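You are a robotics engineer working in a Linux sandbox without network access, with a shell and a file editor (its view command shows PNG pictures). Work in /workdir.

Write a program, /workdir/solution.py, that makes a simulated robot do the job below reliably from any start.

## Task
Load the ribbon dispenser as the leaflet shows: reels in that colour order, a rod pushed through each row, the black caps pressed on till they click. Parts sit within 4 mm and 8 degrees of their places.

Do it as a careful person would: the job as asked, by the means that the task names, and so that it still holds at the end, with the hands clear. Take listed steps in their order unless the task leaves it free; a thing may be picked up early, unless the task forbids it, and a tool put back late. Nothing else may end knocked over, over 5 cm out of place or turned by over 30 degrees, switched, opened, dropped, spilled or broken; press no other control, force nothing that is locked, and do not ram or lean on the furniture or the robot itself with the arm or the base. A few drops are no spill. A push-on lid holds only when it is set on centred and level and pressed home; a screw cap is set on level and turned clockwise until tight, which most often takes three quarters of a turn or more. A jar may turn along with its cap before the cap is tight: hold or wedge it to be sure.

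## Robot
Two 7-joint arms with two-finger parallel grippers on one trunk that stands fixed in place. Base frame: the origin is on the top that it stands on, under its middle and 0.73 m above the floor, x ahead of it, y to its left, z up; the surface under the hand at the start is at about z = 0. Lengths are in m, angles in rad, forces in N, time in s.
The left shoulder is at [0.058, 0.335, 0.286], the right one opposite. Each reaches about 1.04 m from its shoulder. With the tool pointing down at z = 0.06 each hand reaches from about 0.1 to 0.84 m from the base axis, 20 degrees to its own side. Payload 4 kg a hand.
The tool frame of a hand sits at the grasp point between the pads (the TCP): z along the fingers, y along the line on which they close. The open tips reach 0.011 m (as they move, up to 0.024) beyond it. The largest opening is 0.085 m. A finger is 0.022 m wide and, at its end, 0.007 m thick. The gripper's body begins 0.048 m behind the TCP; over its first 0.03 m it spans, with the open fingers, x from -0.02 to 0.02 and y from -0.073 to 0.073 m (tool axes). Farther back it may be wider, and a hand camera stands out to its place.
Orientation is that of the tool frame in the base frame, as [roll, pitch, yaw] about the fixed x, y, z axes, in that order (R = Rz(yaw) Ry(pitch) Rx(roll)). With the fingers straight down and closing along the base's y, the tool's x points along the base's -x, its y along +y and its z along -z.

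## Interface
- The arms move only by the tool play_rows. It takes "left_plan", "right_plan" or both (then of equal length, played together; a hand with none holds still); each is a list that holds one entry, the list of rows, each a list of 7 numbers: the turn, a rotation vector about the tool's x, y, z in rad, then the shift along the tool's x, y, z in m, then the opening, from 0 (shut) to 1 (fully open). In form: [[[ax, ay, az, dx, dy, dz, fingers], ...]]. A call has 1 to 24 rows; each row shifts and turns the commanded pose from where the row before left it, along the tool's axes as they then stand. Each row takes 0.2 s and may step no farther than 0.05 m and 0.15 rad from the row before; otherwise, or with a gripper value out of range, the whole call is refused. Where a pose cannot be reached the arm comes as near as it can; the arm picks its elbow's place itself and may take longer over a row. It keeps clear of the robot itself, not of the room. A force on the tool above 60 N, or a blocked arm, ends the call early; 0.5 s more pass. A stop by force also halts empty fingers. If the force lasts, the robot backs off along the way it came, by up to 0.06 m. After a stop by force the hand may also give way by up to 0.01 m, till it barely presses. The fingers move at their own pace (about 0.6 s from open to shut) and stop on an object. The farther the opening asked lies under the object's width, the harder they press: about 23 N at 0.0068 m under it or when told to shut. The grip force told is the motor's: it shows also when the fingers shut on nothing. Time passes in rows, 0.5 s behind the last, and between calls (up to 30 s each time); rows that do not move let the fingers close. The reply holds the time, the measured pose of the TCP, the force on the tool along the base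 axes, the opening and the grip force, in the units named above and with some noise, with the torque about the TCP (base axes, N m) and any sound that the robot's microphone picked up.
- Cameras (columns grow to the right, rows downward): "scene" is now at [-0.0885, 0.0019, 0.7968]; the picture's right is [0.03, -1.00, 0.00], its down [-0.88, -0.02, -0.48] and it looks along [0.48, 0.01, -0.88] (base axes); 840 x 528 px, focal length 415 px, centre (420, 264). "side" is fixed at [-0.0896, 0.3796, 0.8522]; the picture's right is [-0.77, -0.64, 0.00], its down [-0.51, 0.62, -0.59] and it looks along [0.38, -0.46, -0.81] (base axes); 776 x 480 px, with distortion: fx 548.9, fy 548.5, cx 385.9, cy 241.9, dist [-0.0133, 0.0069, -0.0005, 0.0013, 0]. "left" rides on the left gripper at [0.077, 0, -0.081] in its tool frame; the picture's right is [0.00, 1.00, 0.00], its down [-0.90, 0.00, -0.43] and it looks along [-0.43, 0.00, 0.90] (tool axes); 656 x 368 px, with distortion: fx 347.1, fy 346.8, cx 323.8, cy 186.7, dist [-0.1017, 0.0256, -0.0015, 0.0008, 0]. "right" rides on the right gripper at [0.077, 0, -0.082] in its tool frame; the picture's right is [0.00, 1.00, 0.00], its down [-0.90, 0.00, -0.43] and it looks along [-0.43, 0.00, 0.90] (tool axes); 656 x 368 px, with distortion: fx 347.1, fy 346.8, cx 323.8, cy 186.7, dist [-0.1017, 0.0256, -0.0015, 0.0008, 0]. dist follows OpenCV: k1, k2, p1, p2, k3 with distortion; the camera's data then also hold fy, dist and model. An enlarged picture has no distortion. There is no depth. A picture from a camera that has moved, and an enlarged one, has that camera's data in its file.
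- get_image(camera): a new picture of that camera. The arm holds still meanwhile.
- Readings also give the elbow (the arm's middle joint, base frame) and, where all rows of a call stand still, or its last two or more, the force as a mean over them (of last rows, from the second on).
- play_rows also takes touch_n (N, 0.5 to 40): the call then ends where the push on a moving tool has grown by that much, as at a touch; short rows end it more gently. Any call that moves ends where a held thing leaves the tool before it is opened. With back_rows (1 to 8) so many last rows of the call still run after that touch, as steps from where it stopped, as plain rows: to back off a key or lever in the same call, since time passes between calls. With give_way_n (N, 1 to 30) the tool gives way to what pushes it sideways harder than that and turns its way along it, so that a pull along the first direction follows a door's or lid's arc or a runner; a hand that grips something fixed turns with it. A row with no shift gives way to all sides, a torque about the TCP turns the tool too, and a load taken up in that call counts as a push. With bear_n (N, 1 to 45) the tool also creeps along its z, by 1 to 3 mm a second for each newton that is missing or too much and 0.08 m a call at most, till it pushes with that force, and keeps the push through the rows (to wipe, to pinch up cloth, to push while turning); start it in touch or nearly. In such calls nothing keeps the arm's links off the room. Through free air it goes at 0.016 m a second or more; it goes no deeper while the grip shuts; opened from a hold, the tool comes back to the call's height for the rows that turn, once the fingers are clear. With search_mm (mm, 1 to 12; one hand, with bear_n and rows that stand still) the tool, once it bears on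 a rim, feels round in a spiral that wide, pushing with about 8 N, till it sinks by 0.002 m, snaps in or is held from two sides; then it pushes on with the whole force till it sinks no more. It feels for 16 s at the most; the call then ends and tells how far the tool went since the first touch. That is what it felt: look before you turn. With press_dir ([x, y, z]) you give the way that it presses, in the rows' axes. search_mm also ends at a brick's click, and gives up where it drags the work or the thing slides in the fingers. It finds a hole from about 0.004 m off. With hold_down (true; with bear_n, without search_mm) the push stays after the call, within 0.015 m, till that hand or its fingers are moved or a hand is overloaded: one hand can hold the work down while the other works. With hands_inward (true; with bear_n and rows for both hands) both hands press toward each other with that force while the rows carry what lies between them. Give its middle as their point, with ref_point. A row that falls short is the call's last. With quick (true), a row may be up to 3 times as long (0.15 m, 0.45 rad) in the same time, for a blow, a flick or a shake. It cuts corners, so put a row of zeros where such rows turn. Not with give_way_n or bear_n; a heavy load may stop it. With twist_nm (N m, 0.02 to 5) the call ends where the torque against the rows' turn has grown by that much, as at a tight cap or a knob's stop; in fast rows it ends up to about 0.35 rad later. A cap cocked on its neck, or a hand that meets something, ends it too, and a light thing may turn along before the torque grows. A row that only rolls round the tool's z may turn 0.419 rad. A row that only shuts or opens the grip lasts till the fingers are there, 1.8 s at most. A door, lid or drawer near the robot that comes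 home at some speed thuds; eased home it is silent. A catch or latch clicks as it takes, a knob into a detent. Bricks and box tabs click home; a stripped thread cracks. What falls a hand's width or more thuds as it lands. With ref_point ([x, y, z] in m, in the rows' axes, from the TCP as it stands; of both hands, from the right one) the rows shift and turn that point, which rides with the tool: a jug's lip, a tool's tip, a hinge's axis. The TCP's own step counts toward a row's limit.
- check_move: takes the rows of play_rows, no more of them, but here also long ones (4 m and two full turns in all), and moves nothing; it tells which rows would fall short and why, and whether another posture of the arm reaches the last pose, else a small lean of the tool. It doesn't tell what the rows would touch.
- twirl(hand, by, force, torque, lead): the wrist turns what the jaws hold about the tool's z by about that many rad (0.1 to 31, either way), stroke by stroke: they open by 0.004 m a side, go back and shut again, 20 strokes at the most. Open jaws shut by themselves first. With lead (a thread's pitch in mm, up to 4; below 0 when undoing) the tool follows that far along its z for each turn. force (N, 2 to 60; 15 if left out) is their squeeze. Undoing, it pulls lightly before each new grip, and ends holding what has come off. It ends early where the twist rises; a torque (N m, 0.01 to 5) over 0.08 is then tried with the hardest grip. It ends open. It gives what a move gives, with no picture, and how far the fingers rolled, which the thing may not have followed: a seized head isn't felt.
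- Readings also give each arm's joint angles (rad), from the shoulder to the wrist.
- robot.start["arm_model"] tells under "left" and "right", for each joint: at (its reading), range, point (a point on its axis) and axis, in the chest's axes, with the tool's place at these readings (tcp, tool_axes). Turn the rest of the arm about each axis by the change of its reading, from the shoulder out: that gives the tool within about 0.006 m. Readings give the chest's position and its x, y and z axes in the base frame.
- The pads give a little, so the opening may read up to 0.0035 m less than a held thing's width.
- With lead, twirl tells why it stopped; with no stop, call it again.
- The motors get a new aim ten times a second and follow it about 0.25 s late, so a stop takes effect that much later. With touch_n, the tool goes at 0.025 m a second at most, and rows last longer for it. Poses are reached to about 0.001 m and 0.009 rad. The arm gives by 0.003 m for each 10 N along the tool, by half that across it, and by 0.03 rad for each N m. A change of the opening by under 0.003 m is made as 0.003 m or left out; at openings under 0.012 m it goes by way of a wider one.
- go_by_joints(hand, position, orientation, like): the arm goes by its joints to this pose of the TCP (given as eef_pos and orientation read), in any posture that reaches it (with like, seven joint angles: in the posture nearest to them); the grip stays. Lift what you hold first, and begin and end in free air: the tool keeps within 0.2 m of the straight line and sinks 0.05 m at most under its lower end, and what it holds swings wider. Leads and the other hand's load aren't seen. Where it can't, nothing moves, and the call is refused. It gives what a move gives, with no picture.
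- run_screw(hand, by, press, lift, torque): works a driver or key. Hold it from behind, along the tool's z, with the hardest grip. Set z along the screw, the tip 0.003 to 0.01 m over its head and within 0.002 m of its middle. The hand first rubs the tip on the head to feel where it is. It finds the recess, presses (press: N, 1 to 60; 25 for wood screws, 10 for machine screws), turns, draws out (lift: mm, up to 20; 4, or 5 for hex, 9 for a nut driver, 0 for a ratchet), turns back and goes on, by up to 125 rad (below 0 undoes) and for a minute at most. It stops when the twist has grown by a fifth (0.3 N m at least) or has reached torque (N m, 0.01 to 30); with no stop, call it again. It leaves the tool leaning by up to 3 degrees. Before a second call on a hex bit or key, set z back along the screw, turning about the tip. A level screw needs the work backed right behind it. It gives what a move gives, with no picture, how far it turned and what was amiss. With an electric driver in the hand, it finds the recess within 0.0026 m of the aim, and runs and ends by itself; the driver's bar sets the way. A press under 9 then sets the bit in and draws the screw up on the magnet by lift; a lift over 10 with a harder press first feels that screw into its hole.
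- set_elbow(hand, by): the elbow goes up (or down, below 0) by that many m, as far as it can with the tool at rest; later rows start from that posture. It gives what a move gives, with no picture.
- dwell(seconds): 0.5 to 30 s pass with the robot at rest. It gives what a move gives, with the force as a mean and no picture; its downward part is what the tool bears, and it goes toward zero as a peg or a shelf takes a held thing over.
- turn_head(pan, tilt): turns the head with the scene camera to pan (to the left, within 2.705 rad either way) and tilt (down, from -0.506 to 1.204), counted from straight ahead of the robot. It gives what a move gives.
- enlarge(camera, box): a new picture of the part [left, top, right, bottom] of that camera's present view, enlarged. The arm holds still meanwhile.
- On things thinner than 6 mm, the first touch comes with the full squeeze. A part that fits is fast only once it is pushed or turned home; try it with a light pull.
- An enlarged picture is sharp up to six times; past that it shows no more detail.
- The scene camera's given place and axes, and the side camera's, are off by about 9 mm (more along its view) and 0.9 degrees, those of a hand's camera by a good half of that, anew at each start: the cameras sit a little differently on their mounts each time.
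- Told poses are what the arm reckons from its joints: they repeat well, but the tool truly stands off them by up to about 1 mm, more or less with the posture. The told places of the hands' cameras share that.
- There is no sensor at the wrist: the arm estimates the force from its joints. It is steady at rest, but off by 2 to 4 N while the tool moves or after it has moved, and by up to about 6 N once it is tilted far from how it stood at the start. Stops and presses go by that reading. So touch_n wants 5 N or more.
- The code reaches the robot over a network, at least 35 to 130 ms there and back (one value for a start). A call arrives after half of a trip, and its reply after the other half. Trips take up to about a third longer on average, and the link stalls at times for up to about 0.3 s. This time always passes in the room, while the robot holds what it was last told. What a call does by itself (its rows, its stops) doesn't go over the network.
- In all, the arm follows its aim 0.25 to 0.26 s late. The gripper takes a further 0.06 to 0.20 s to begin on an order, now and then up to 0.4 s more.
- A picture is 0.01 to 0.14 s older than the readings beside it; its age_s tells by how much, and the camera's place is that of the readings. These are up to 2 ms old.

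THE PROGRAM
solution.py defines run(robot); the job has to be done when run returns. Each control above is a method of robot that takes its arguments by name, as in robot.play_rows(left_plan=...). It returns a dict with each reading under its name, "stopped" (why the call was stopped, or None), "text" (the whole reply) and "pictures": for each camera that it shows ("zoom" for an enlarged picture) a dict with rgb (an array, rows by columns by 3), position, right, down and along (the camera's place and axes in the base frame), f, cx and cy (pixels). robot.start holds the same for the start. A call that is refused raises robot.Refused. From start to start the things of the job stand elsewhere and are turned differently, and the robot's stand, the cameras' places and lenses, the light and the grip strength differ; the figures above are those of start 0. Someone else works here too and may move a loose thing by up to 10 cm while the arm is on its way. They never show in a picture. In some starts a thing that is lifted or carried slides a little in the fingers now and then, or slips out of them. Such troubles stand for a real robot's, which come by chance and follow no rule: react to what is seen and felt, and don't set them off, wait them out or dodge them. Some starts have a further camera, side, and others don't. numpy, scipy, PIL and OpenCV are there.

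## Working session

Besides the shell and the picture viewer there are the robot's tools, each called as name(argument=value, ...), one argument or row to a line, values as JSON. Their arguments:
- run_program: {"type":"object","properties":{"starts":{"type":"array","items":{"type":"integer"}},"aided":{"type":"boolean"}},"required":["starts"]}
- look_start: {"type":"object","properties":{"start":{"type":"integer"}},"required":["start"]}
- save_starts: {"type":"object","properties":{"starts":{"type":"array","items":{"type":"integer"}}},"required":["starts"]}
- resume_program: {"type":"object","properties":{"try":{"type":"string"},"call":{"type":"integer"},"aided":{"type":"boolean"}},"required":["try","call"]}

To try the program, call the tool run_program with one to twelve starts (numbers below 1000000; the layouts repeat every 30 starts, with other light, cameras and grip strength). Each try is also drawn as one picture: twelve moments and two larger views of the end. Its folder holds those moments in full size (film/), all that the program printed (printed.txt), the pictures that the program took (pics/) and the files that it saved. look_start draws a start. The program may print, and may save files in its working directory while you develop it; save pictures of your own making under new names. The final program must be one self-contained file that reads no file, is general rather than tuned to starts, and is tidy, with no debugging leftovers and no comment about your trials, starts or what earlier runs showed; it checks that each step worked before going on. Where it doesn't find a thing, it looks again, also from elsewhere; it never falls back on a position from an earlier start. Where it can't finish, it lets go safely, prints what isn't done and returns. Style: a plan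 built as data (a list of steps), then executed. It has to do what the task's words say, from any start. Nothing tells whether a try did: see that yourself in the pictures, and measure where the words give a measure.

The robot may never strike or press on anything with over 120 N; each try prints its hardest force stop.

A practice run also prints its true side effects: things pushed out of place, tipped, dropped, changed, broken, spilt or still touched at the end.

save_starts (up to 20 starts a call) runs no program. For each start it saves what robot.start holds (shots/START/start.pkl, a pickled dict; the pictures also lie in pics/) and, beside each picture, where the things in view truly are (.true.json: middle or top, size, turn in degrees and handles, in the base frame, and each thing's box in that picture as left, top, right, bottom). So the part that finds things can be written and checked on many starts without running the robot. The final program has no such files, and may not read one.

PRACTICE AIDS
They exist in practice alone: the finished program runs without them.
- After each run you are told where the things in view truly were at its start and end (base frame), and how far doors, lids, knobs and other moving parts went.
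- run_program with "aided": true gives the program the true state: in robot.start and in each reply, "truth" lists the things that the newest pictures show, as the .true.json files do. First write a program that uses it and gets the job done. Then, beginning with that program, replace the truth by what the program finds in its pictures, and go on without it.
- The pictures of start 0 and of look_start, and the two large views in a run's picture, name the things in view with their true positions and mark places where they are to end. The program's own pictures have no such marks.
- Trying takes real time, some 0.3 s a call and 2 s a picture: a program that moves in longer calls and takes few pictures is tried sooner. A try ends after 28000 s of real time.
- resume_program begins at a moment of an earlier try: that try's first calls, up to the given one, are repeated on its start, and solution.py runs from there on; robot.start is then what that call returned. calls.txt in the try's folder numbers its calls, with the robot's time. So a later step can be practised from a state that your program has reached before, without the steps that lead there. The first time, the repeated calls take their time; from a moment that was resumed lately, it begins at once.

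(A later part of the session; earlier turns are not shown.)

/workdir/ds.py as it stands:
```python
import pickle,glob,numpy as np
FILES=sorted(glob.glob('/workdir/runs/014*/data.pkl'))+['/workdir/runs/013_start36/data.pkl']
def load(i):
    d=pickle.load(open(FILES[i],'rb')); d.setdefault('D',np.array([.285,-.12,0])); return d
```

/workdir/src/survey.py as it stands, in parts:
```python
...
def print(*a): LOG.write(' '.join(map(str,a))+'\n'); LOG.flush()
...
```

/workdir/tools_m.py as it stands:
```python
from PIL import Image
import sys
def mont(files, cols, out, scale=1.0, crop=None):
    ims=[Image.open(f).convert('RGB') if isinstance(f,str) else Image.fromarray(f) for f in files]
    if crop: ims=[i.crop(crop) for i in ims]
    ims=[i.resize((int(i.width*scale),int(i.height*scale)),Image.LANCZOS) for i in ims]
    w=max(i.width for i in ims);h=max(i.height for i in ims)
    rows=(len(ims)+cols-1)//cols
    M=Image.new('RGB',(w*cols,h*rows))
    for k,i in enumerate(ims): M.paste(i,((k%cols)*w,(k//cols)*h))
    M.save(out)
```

```bash
cd /workdir; cat src/m1.py src/survey.py
```

```text
import numpy as np, pickle
from scipy.spatial.transform import Rotation
from scipy.optimize import least_squares
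X,Y,Z=np.eye(3); VERB=0

def turn(v): return Rotation.from_rotvec(v).as_matrix()
def rotvec(R): return Rotation.from_matrix(R).as_rotvec()
def unit(v): return v/np.linalg.norm(v)
def frame(x,z=-Z):
    x=unit(np.array(x,float)); z=unit(z-(z@x)*x); return np.column_stack([x,np.cross(z,x),z])
def reach(w):
    return 0.024-0.057*(1-np.sqrt(1-(w/0.114-0.103)**2))
class Arm:
    def __init__(s,robot,side):
        s.robot=robot; s.side=side; s.reply=robot.start
        m=robot.start['arm_model'][side]
        s.shoulder=np.array([*m['point'][0][:2],m['point'][1][2]])+robot.start['chest position']
        s.hand=np.linalg.norm(np.subtract(m['tcp'],m['point'][5]))
        s.p,s.R=s.pose(); s.opening=s.width(); s.m=m; s.chest=np.array(robot.start['chest position']); s.axes=np.array(robot.start['chest axes']).T
    def fk(s,q):
        m=s.m; p=np.array(m['tcp']); R=np.array(m['tool_axes']).T
        for i in range(6,-1,-1):
            Q=turn(np.array(m['axis'][i])*(q[i]-m['at'][i])); p=Q@(p-m['point'][i])+m['point'][i]; R=Q@R
        return s.chest+s.axes@p,s.axes@R
    def posture(s,p,R):
        d=p-s.shoulder; a=np.arctan2(d[1],d[0])*s.m['axis'][0][2]
        def err(x):
            P,Q=s.fk(np.insert(x,2,0)); return np.r_[P-p,.3*rotvec(Q@R.T)]
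        x=min((least_squares(err,[a,.4,1.6,0,1.2,r]) for r in(-1.5,1.5)),key=lambda f:f.cost).x
        x[5]=(x[5]+np.pi)%(2*np.pi)-np.pi
        return np.insert(x,2,0)
    def ready(s,p,R):
        q=s.posture(np.array(p),R)
        s.reply=s.robot.go_by_joints(hand=s.side,position=list(map(float,p)),orientation=Rotation.from_matrix(R).as_euler('xyz').tolist(),like=q.tolist())
        s.p,s.R=s.pose(); print(s.side,'ready',np.round(q,2),s.reply[s.side+'_joint angles'],np.round(s.p-p,4),s.reply['time'],s.reply['stopped'])
    def pose(s):
        return np.array(s.reply[s.side+'_eef_pos']),Rotation.from_euler('xyz',s.reply[s.side+'_orientation']).as_matrix()
    def width(s): return s.reply[s.side+'_width']
    def force(s): return np.array(s.reply[s.side+'_wrist_force'])
    def span(s,p,R): return np.linalg.norm(p-s.hand*R[:,2]-s.shoulder)
    def lean(s,p,R,axis=Y,least=0.258):
        axis=axis*np.sign(np.cross(axis,-R[:,2])@(p-s.shoulder+[.1,0,0]))
        for a in np.arange(0,0.9,0.01):
            Q=turn(axis*a)@R
            if s.span(p,Q)>=least: break
        return Q
    def rows(s,way,step,opening):
        out=[];p,R=s.p,s.R;g=float(np.clip(opening/0.085,0,1))
        for p1,R1 in way:
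            p0,R0=p,R; rv=rotvec(R0.T@R1)
            n=max(1,int(np.ceil(max(np.linalg.norm(p1-p0)/step,np.linalg.norm(rv)/0.13)-1e-6)))
            for i in range(1,n+1):
                q=p0+(p1-p0)*i/n; Q=R0@turn(rv*i/n)
                if i<n: Q=s.lean(q,Q,least=0.252)
                d=rotvec(R.T@Q); k=int(np.linalg.norm(d)/0.145)+1
                for j in range(k):
                    out.append([*map(float,d/k),*map(float,R.T@(q-p)/k),g]); R=R@turn(d/k)
                p=q
        return out
    def go(s,*way,step=0.04,opening=None,free=True,**kw):
        if opening is not None: s.opening=opening
        way=[(np.array(p,float),R) for p,R in way]
        rows=s.rows(way,step,s.opening)
        sounds=''
        for i in range(0,len(rows),24):
            s.reply=s.robot.play_rows(**{s.side+'_plan':[rows[i:i+24]]},**kw)
            ex=[l for l in s.reply['text'].split('\n') if not l.startswith(('left','right','chest','head','time')) and 'as much as was asked' not in l]
            if ex: print('   TEXT',ex,s.reply['time'],s.reply['stopped'])
            if s.reply['stopped']: break
        p,R=s.pose(); tp,tR=way[-1]
        if VERB or (s.reply['stopped'] and 'touch_n' not in kw) or (not s.reply['stopped'] and np.linalg.norm(p-tp)>0.008): print(s.side[0],np.round(tp,4),'e',np.round((p-tp)*1000,1),np.round(rotvec(R@tR.T),3),'F',s.force(),'w',s.width(),s.reply[s.side+'_grip_force'],'t',s.reply['time'],(s.reply['stopped'] or '')[:200], 'q7',s.reply[s.side+'_joint angles'][6],'el',np.round(s.reply[s.side+'_elbow'],2))
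        if not s.reply['stopped'] and np.linalg.norm(p-tp)>0.02 and free: print(s.reply[s.side+'_joint angles']); raise RuntimeError('short')
        if s.reply['stopped'] or np.linalg.norm(p-tp)>0.008: s.p,s.R=p,R; return False
        s.p,s.R=tp,tR
        if free: s.p=tp+0.5*(p-tp); s.R=turn(0.3*rotvec(R@tR.T))@tR
        return True
    def grip(s,opening): return s.go((s.p,s.R),opening=opening,free=False)
import numpy as np, pickle
from scipy.spatial.transform import Rotation
from scipy.optimize import least_squares
X,Y,Z=np.eye(3); VERB=0
LOG=open('log.txt','w')
def print(*a): LOG.write(' '.join(map(str,a))+'\n'); LOG.flush()
def turn(v): return Rotation.from_rotvec(v).as_matrix()
def rotvec(R): return Rotation.from_matrix(R).as_rotvec()
def unit(v): return v/np.linalg.norm(v)
def frame(x,z=-Z):
    x=unit(np.array(x,float)); z=unit(z-(z@x)*x); return np.column_stack([x,np.cross(z,x),z])
def reach(w):
    return 0.024-0.057*(1-np.sqrt(1-(w/0.114-0.103)**2))
class Arm:
    def __init__(s,robot,side):
        s.robot=robot; s.side=side; s.reply=robot.start
        m=robot.start['arm_model'][side]
        s.shoulder=np.array([*m['point'][0][:2],m['point'][1][2]])+robot.start['chest position']
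        s.hand=np.linalg.norm(np.subtract(m['tcp'],m['point'][5]))
        s.p,s.R=s.pose(); s.opening=s.width(); s.m=m; s.chest=np.array(robot.start['chest position']); s.axes=np.array(robot.start['chest axes']).T
    def fk(s,q):
        m=s.m; p=np.array(m['tcp']); R=np.array(m['tool_axes']).T
        for i in range(6,-1,-1):
            Q=turn(np.array(m['axis'][i])*(q[i]-m['at'][i])); p=Q@(p-m['point'][i])+m['point'][i]; R=Q@R
        return s.chest+s.axes@p,s.axes@R
    def posture(s,p,R):
        d=p-s.shoulder; a=np.arctan2(d[1],d[0])*s.m['axis'][0][2]
        def err(x):
            P,Q=s.fk(np.insert(x,2,0)); return np.r_[P-p,.3*rotvec(Q@R.T)]
        x=min((least_squares(err,[a,.4,1.6,0,1.2,r]) for r in(-1.5,1.5)),key=lambda f:f.cost).x
        x[5]=(x[5]+np.pi)%(2*np.pi)-np.pi
        return np.insert(x,2,0)
    def ready(s,p,R):
        q=s.posture(np.array(p),R)
        s.reply=s.robot.go_by_joints(hand=s.side,position=list(map(float,p)),orientation=Rotation.from_matrix(R).as_euler('xyz').tolist(),like=q.tolist())
        s.p,s.R=s.pose(); print(s.side,'ready',np.round(q,2),s.reply[s.side+'_joint angles'],np.round(s.p-p,4),s.reply['time'],s.reply['stopped'])
    def pose(s):
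        return np.array(s.reply[s.side+'_eef_pos']),Rotation.from_euler('xyz',s.reply[s.side+'_orientation']).as_matrix()
    def width(s): return s.reply[s.side+'_width']
    def force(s): return np.array(s.reply[s.side+'_wrist_force'])
    def span(s,p,R): return np.linalg.norm(p-s.hand*R[:,2]-s.shoulder)
    def lean(s,p,R,axis=Y,least=0.258):
        axis=axis*np.sign(np.cross(axis,-R[:,2])@(p-s.shoulder+[.1,0,0]))
        for a in np.arange(0,0.9,0.01):
            Q=turn(axis*a)@R
            if s.span(p,Q)>=least: break
        return Q
    def rows(s,way,step,opening):
        out=[];p,R=s.p,s.R;g=float(np.clip(opening/0.085,0,1))
        for p1,R1 in way:
            p0,R0=p,R; rv=rotvec(R0.T@R1)
            n=max(1,int(np.ceil(max(np.linalg.norm(p1-p0)/step,np.linalg.norm(rv)/0.13)-1e-6)))
            for i in range(1,n+1):
                q=p0+(p1-p0)*i/n; Q=R0@turn(rv*i/n)
                if i<n: Q=s.lean(q,Q,least=0.252)
                d=rotvec(R.T@Q); k=int(np.linalg.norm(d)/0.145)+1
                for j in range(k):
                    out.append([*map(float,d/k),*map(float,R.T@(q-p)/k),g]); R=R@turn(d/k)
                p=q
        return out
    def go(s,*way,step=0.04,opening=None,free=True,**kw):
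        if opening is not None: s.opening=opening
        way=[(np.array(p,float),R) for p,R in way]
        rows=s.rows(way,step,s.opening)
        sounds=''
        for i in range(0,len(rows),24):
            s.reply=s.robot.play_rows(**{s.side+'_plan':[rows[i:i+24]]},**kw)
            ex=[l for l in s.reply['text'].split('\n') if not l.startswith(('left','right','chest','head','time')) and 'as much as was asked' not in l]
            if ex: print('   TEXT',ex,s.reply['time'],s.reply['stopped'])
            if s.reply['stopped']: break
        p,R=s.pose(); tp,tR=way[-1]
        if VERB or (s.reply['stopped'] and 'touch_n' not in kw) or (not s.reply['stopped'] and np.linalg.norm(p-tp)>0.008): print(s.side[0],np.round(tp,4),'e',np.round((p-tp)*1000,1),np.round(rotvec(R@tR.T),3),'F',s.force(),'w',s.width(),s.reply[s.side+'_grip_force'],'t',s.reply['time'],(s.reply['stopped'] or '')[:200], 'q7',s.reply[s.side+'_joint angles'][6],'el',np.round(s.reply[s.side+'_elbow'],2))
        if not s.reply['stopped'] and np.linalg.norm(p-tp)>0.02 and free: print(s.reply[s.side+'_joint angles']); raise RuntimeError('short')
        if s.reply['stopped'] or np.linalg.norm(p-tp)>0.008: s.p,s.R=p,R; return False
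        s.p,s.R=tp,tR
        if free: s.p=tp+0.5*(p-tp); s.R=turn(0.3*rotvec(R@tR.T))@tR
        return True
    def grip(s,opening): return s.go((s.p,s.R),opening=opening,free=False)
def run(robot):
    global VERB
    L=Arm(robot,'left'); Rt=Arm(robot,'right')
    known={}; cur=['']
    def truth(r,tag):
        for t in r['truth']:
            k=t['name']
            if 'rod' in k or 'cap' in k:
                c=[n for n in known if n.startswith(k)]
                d=[np.linalg.norm(np.subtract(known[n]['centre'],t['centre'])) for n in c]
                k=k+str(len(c)) if len(c)<2 and (not c or min(d)>.005) else (cur[0] if cur[0] in c and min(d)>.004 else c[int(np.argmin(d))])
            if k in known and np.linalg.norm(np.subtract(known[k]['centre'],t['centre']))>0.0025 and (k!=cur[0] or tag=='over') and not (known[k]['centre'][2]>.06 and abs(t['centre'][2]-.042)<.002): print('   MOVED',tag,k,known[k]['centre'],t['centre'],t['yaw'],t['tilt'],'t',L.reply['time'],Rt.reply['time'])
            known[k]=t
    def look(cam,tag): truth(robot.get_image(camera=cam),tag)
    truth(robot.start,'start')
    C=lambda n: np.array(known[n]['centre'])
    def inhand(a,n,exp):
        p,R=a.pose(); d=R.T@(C(n)-p)-exp
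        if np.linalg.norm(d)>.0025 or abs(known[n]['tilt']-90)>2: print('   SLID',n,np.round(d*1000,1),known[n]['tilt'],a.width())
    D=C('ribbon dispenser')*[1,1,0]
    A=frame(-Y);B=frame(Y)
    Rt.go((Rt.p*[1,1,0]+.36*Z,Rt.R),([.36,-.42,.36],Rt.R)); L.go((L.p*[1,1,0]+.36*Z,L.R))
    Rt.ready([.36,-.42,.36],B); L.ready([.38,.28,.36],A)
    order=['yellow','orange','red','pink','purple','blue','teal','green']
    for i,n in enumerate(order):
        n+=' ribbon reel'; cur[0]=n
        c=C(n); p=c+.075*Z; L.go((p,L.lean(p,A)),opening=.066)
        look('left','over'); c=C(n)
        R=L.lean(c+.013*Z,A); g=c-.013*R[:,2]
        L.go((g+.05*Z,R),(g,R),step=.02); L.grip(0); L.go((g+.055*Z,R),step=.02)
        t=D+[.04 if i<4 else -.04,(i%4-1.5)*.0318,.042]
        L.go((t+.061*Z,L.lean(t+.013*Z,A))); look('left','carried')
        if L.width()<.04: look('scene','lost'); print('LOST',n,known[n]); continue
        inhand(L,n,[0,0,.013])
        t[1]+=L.pose()[0][1]-C(n)[1]; t[2]+=L.pose()[0][2]-C(n)[2]-.013
        R=L.R
        for dy in [0,1,-1,2,-2,.5,-.5,1.5,-1.5]:
            q=t+dy*.001*Y-.013*R[:,2]
            L.go((q+.02*Z,R),step=.01)
            L.go((q-.002*Z,R),step=.004,touch_n=6,free=False)
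            if L.pose()[0][2]<q[2]+.003: break
        if dy: print('dy',n,dy)
        L.grip(.058); L.go((L.p+.055*Z,R),step=.02)
    L.go(([.36,D[1]+.25,.15],A))
    look('scene','reels'); print(L.reply['left_joint angles'])
    def behind(h,gap):
        R=turn(.35*X)@B; e=h-(.024+gap)*Y-.003*Z
        R=Rt.lean(e-.024*R[:,2]-.011*R[:,0],R); return e-.024*R[:,2]-.011*R[:,0],R
    for i in range(2):
        n='wooden rod%d'%i; cur[0]=n; c=C(n)
        ax=np.array([0,np.cos(.052),np.sin(.052)]); g=c-.0085*ax
        p=g+.09*Z; Rt.go((p,Rt.lean(p,B)),opening=.02); look('right','over'); look('scene','over'); c=C(n); g=c-.0085*ax
        R=Rt.lean(g+.018*Z,frame(ax),ax); q=g-.019*R[:,2]
        Rt.go((q-.04*R[:,2],R),step=.03); Rt.go((q,R),step=.01,touch_n=8); Rt.grip(0); Rt.go((q+.04*Z,R),step=.02)
        h=D+[.04 if i==0 else -.04,-.073,.042]
        g=h-(.1+.012)*Y; R=Rt.lean(g+.019*Z,B); q=g-.019*R[:,2]
        Rt.go((q+.02*Z,R),(q,R)); look('right','carried'); look('scene','carried'); inhand(Rt,n,[.0085,0,.019])
        if Rt.width()<.004: print('LOST',n,known[n]); continue
        if not Rt.go((q+(.012+.1-.014)*Y,R),step=.005,touch_n=8,free=False): print('rod stuck',Rt.p-q)
        Rt.grip(.02); pass; Rt.go((Rt.p+.045*Z,R))
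        q,R=behind(h,.183-.086-.024+.01); Rt.go((q+.04*Z,R),opening=0); Rt.go((q,R))
        q,R=behind(h,-.005); Rt.go((q,R),step=.005,touch_n=8,free=False); look('scene','home'); print(n,np.round(C(n)-h,3),np.round(Rt.p-q,4))
        Rt.go((Rt.p-.01*Y,R),(Rt.p-.01*Y+.05*Z,R))
    for i in range(2):
        n='black end cap%d'%i; cur[0]=n; c=C(n); VERB=0
        p=c+.07*Z; L.go((p,L.lean(p,A)),opening=.034); look('left','over'); c=C(n)
        R=L.lean(c+.02*Z,A); g=c-.020*R[:,2]+.005*Y
        L.go((g+.03*Z,R)); L.go((g,R),step=.01,touch_n=8); L.grip(0); L.go((g+.06*Z,R),step=.02)
        h=D+[.04 if i==0 else -.04,.073,.0415]
        g=h+(.013+.009+.005+.006)*Y; R=L.lean(g+.02*Z,A); q=g-.020*R[:,2]
        L.go((q+.04*Z,R),(q,R)); look('left','carried'); inhand(L,n,[.005,0,.02])
        if L.width()<.01: look('scene','lost');print('LOST',n,known[n]); continue
        VERB=0
        b,Q=behind(h-.146*Y,.006); Rt.go((b+.05*Z,Q),(b,Q)); Rt.go((b+.012*Y,Q),step=.002,touch_n=7,free=False); pass
        L.go((q-.022*Y,R),step=.002,touch_n=8,free=False); pass
        for k in range(14):
            a=[0,0,0,*(L.R.T@(-.002*Y)).tolist(),0]; b=[0,0,0,*(Rt.R.T@(.002*Y)).tolist(),0]; z=[0]*7
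            r=robot.play_rows(left_plan=[[a,z,z]],right_plan=[[b,z,z]]); L.reply=Rt.reply=r; L.p=L.p-.002*Y; Rt.p=Rt.p+.002*Y
            if r.get('heard') or abs(L.force()[1])>38: break
        print('cap',k,r.get('heard'),L.force()[1],Rt.force()[1])
        for j in range(2):
            a=[0,0,0,*(L.R.T@(.001*(k+1)*Y)).tolist(),0]; b=[0,0,0,*(Rt.R.T@(-.001*(k+1)*Y)).tolist(),0]
            r=robot.play_rows(left_plan=[[a]],right_plan=[[b]]); L.reply=Rt.reply=r; L.p=L.p+.001*(k+1)*Y; Rt.p=Rt.p-.001*(k+1)*Y
        pass
        Rt.go((Rt.p-.012*Y,Q)); L.grip(.034); L.go((L.p+.01*Y,R),(L.p+.01*Y+.06*Z,R)); Rt.go((Rt.p+.06*Z,Q)); look('scene','done')
```

View /workdir/start0/pics/000_scene.png

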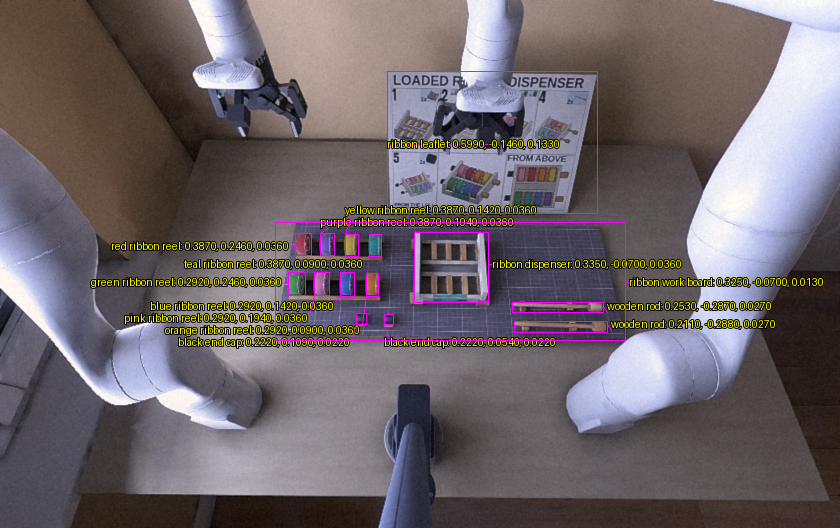

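```bash
cd /workdir; cat solution.py | tail -50; cat t4.py; python3 -c "
import ds
from tools_m import mont
d=ds.load(2)
print({k:(v['rgb'].shape if isinstance(v,dict) else v) for k,v in d.items()})
mont([d[k]['rgb'] for k in ('scene','z_left','z_right','z_leaf')],2,'v/a.png')
"
```

```text
        if opening is not None: s.opening=opening
        way=[(np.array(p,float),R) for p,R in way]
        rows=s.rows(way,step,s.opening)
        sounds=''
        for i in range(0,len(rows),24):
            s.reply=s.robot.play_rows(**{s.side+'_plan':[rows[i:i+24]]},**kw)
            ex=[l for l in s.reply['text'].split('\n') if not l.startswith(('left','right','chest','head','time')) and 'as much as was asked' not in l]
            if ex: print('   TEXT',ex,s.reply['time'],s.reply['stopped'])
            if s.reply['stopped']: break
        p,R=s.pose(); tp,tR=way[-1]
        if VERB or (s.reply['stopped'] and 'touch_n' not in kw) or (not s.reply['stopped'] and np.linalg.norm(p-tp)>0.008): print(s.side[0],np.round(tp,4),'e',np.round((p-tp)*1000,1),np.round(rotvec(R@tR.T),3),'F',s.force(),'w',s.width(),s.reply[s.side+'_grip_force'],'t',s.reply['time'],(s.reply['stopped'] or '')[:200], 'q7',s.reply[s.side+'_joint angles'][6],'el',np.round(s.reply[s.side+'_elbow'],2))
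        if not s.reply['stopped'] and np.linalg.norm(p-tp)>0.02 and free: print(s.reply[s.side+'_joint angles']); raise RuntimeError('short')
        if s.reply['stopped'] or np.linalg.norm(p-tp)>0.008: s.p,s.R=p,R; return False
        s.p,s.R=tp,tR
        if free: s.p=tp+0.5*(p-tp); s.R=turn(0.3*rotvec(R@tR.T))@tR
        return True
    def grip(s,opening): return s.go((s.p,s.R),opening=opening,free=False)

def run(robot):
    import builtins
    global print
    print=lambda *a:None
    L=Arm(robot,'left'); Rt=Arm(robot,'right'); out={}
    A=frame(-Y);B=frame(Y)
    T=robot.start['truth']; known={}
    def keep(tag,r,cam):
        d=dict(r['pictures'][cam]); d['truth']=r['truth']; d['pose']={a:(r.get(a+'_eef_pos'),r.get(a+'_orientation'),r.get(a+'_width')) for a in('left','right')}; out[tag]=d; return r
    def look(tag,cam): return keep(tag,robot.get_image(camera=cam),cam)
    Rt.go((Rt.p*[1,1,0]+.36*Z,Rt.R),([.36,-.40,.36],Rt.R)); L.go((L.p*[1,1,0]+.36*Z,L.R))
    Rt.ready([.36,-.40,.36],B); L.ready([.36,.40,.36],A)
    robot.turn_head(pan=0,tilt=1.1)
    look('scene','scene'); f=out['scene']['f']
    D=np.array([t['centre'] for t in T if 'yellow' in t['name']][0])-[.052,.212,.036]
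    T=[dict(name=n,centre=D+c) for n,c in dict(dispenser=[0,0,0],leaflet=[.26,0,.133],rod=[-.082,-.218,.027],cap=[-.113,.124,.022],yellow=[.052,.212,.036],orange=[-.043,.16,.036],purple=[.052,.264,.036],green=[-.043,.316,.036]).items()]; out['D']=D
    C=lambda n,i=0: np.array([t['centre'] for t in T if n in t['name']][i])
    def zoom(tag,P,half):
        d=out['scene']; c=np.array([d['right'],d['down'],d['along']])@(P-d['position']); u=d['cx']+f*c[0]/c[2]; v=d['cy']+f*c[1]/c[2]; w=f*half/c[2]; h=w*528/840
        keep(tag,robot.enlarge(camera='scene',box=[u-w,v-h,u+w,v+h]),'zoom')
    D=C('dispenser')*[1,1,0]
    zoom('z_disp',D+.04*Z,.16); zoom('z_left',D+.2*Y,.28); zoom('z_right',D-.2*Y,.28); zoom('z_leaf',C('leaflet'),.36); zoom('z_rod',C('rod'),.16);zoom('z_cap',C('cap'),.16)
    def view(a,tag,P,head,h,x=.01):
        R=a.lean(P+h*Z,frame(head)); a.go((P-h*R[:,2]-x*R[:,0],R)); look(tag,a.side)
    for k,(t,h) in enumerate([(0,.12),(.8,.09),(-.8,.09),(0,.06)]): view(L,'l_cal%d'%k,D+.04*Z,turn(t*Z)@-Y,h,.0)
    for n in ['yellow','orange','purple','green']:
        view(L,'l_%s0'%n,C(n),-Y,.11,-.01); view(L,'l_%s1'%n,C(n),-Y,.065,.03)
    view(L,'l_cap0',C('cap'),-Y,.10,-.02); view(L,'l_cap1',C('cap'),-Y,.06,0.02)
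    L.go((L.p+.1*Z,L.R),([.36,.40,.30],A))
    for k,(t,h) in enumerate([(0,.12),(.8,.09),(-.8,.09),(0,.06)]): view(Rt,'r_cal%d'%k,D+.04*Z,turn(t*Z)@Y,h,.0)
    view(Rt,'r_rod0',C('rod'),Y,.16,-.02); view(Rt,'r_rod1',C('rod'),Y,.08,0.0)
    pickle.dump(out,open('data.pkl','wb'))
import pickle,ds
from core import *
cal=pickle.load(open('cal.pkl','rb'))
REELS=dict(orange=(-43,160),blue=(-43,212),pink=(-43,264),green=(-43,316),teal=(52,160),yellow=(52,212),purple=(52,264),red=(52,316))
COL=dict(orange=(255,140,0),blue=(40,90,255),pink=(255,120,200),green=(0,170,0),teal=(0,190,190),yellow=(200,200,0),purple=(150,40,255),red=(255,0,0),wood=(130,80,30),board=(60,60,110),table=(160,160,120),cap=(0,0,0))
def chroma(rgb,grey):
    l=np.log((rgb+3)/grey); return np.stack([(l[...,0]-l[...,2])/2**.5,(2*l[...,1]-l[...,0]-l[...,2])/6**.5],-1)
rng=np.random.default_rng(0); S={}
ims=[np.full((700,760,3),255,np.uint8) for _ in range(2)]
for i in range(8):
    d=ds.load(i); cams,Ds=cal[i]; D=d['D']
    for tag in ['z_left','z_right','l_yellow0','l_orange0','l_green0','l_cap1','r_rod0']:
        cam=cams[{'z':'scene','l':'left','r':'right'}[tag[0]]]; v=View(d[tag],cam); img=blur(v.rgb,1.0)
        P={}
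        a=rng.uniform(-1.0,1.0,40); y=rng.uniform(-.006,.006,40)
        for n,(x0,y0) in REELS.items():
            c=D+[x0/1000,y0/1000,.036]; e=v.eye-c; b=a+np.arctan2(e[0],e[2])
            if tag[0]=='z' or n in tag or (tag=='l_yellow0' and n in('teal','blue','pink')) or (tag=='l_green0' and n=='red'): P[n]=c+np.c_[.023*np.sin(b),y,.023*np.cos(b)]
        if tag in('z_right','r_rod0'):
            t=rng.uniform(-.06,.08,40); P['wood']=D+np.c_[np.full(40,-.082),-.218+t,.027+.052*t]; P['table']=D+np.c_[rng.uniform(.135,.14,40),rng.uniform(-.3,-.2,40),np.zeros(40)]
            P['board']=D+np.c_[rng.uniform(-.05,.1,40),rng.uniform(-.3,-.1,40),np.full(40,.012)]
        if tag in('z_left','l_cap1'):
            P['cap']=D+[-.113,.124,.022]+rng.uniform(-.005,.005,(40,3)); P['board']=D+np.c_[rng.uniform(-.135,-.08,40),rng.uniform(.14,.16,40),np.full(40,.012)]
        for n,p in P.items():
            uv=v.project(p); c=chroma(sample(img,uv),cam.grey)[v.inside(uv)]; S.setdefault((n,tag[0]),[]).append(c)
            for q in c: cv2.circle(ims[tag[0]!='z'],(int(330+q[0]*330),int(300-q[1]*330)),1,COL[n],-1)
for k in sorted(S):
    c=np.concatenate(S[k]); m=np.array([np.median(x,0) for x in S[k] if len(x)]); print(k,np.median(c,0).round(2),m.std(0).round(3),c.std(0).round(3))
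from tools_m import mont; mont(ims,2,'v/a.png')
{'scene': (528, 840, 3), 'D': array([ 0.285, -0.07 ,  0.   ]), 'z_disp': (528, 840, 3), 'z_left': (528, 840, 3), 'z_right': (528, 840, 3), 'z_leaf': (528, 840, 3), 'z_rod': (528, 840, 3), 'z_cap': (528, 840, 3), 'l_cal0': (368, 656, 3), 'l_cal1': (368, 656, 3), 'l_cal2': (368, 656, 3), 'l_cal3': (368, 656, 3), 'l_yellow0': (368, 656, 3), 'l_yellow1': (368, 656, 3), 'l_orange0': (368, 656, 3), 'l_orange1': (368, 656, 3), 'l_purple0': (368, 656, 3), 'l_purple1': (368, 656, 3), 'l_green0': (368, 656, 3), 'l_green1': (368, 656, 3), 'l_cap0': (368, 656, 3), 'l_cap1': (368, 656, 3), 'r_cal0': (368, 656, 3), 'r_cal1': (368, 656, 3), 'r_cal2': (368, 656, 3), 'r_cal3': (368, 656, 3), 'r_rod0': (368, 656, 3), 'r_rod1': (368, 656, 3)}
```

View /workdir/v/a.png

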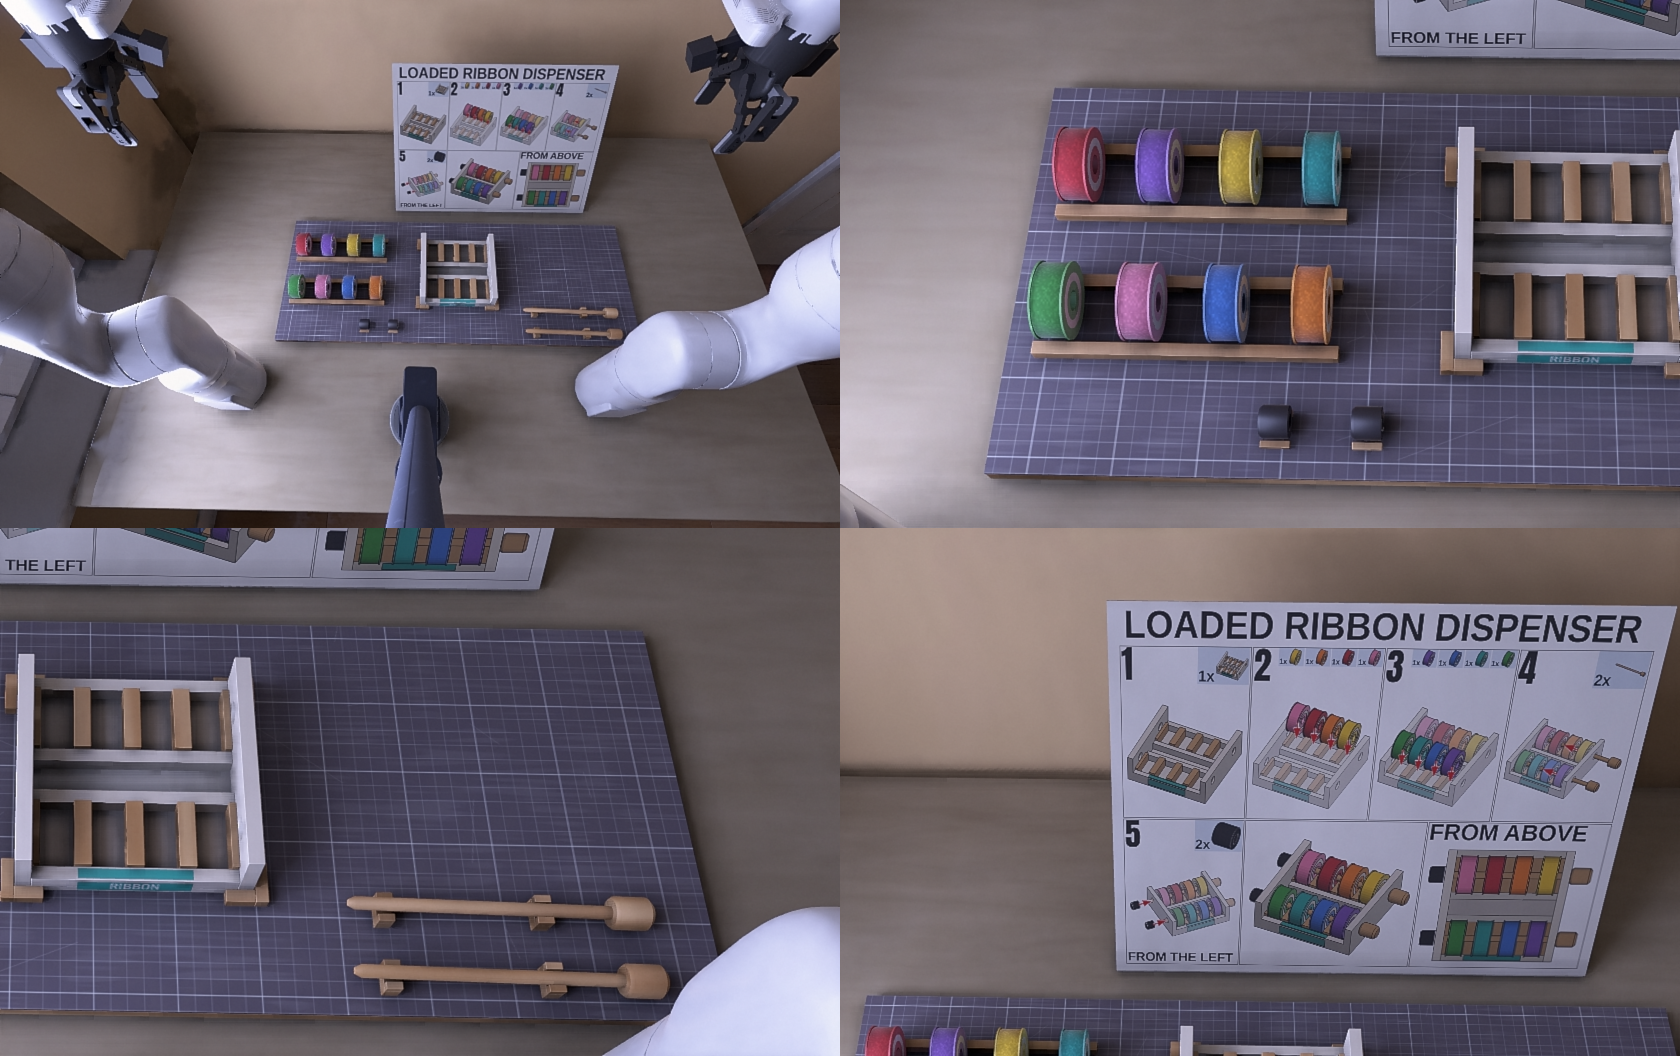

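```bash
cd /workdir; python3 -c "
import ds,glob
from tools_m import mont
d=ds.load(2); e=ds.load(5)
mont([d['l_yellow0']['rgb'],e['l_orange1']['rgb'],d['l_cap0']['rgb'],e['l_cap1']['rgb'],d['r_rod0']['rgb'],e['r_rod1']['rgb']],2,'v/a.png')
"; ls runs/011_start3/pics | head -80 | tr '\n' ' '
```

```text
000_left.json 000_left.png 000_right.json 000_right.png 000_scene.json 000_scene.png 000_side.json 000_side.png 008_left.json 008_left.png 014_left.json 014_left.png 021_left.json 021_left.png 027_left.json 027_left.png 035_left.json 035_left.png 041_left.json 041_left.png 048_left.json 048_left.png 054_left.json 054_left.png 061_left.json 061_left.png 068_left.json 068_left.png 075_left.json 075_left.png 081_left.json 081_left.png 088_left.json 088_left.png 094_left.json 094_left.png 101_left.json 101_left.png 107_left.json 107_left.png 108_scene.json 108_scene.png 110_scene.json 110_scene.png 112_right.json 112_right.png 113_scene.json 113_scene.png 119_right.json 119_right.png 120_scene.json 120_scene.png 128_scene.json 128_scene.png 131_right.json 131_right.png 132_scene.json 132_scene.png 138_right.json 138_right.png 139_scene.json 139_scene.png 147_scene.json 147_scene.png 150_left.json 150_left.png 157_left.json 157_left.png 174_scene.json 174_scene.png 176_left.json 176_left.png 182_left.json 182_left.png 206_scene.json 206_scene.png 
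```

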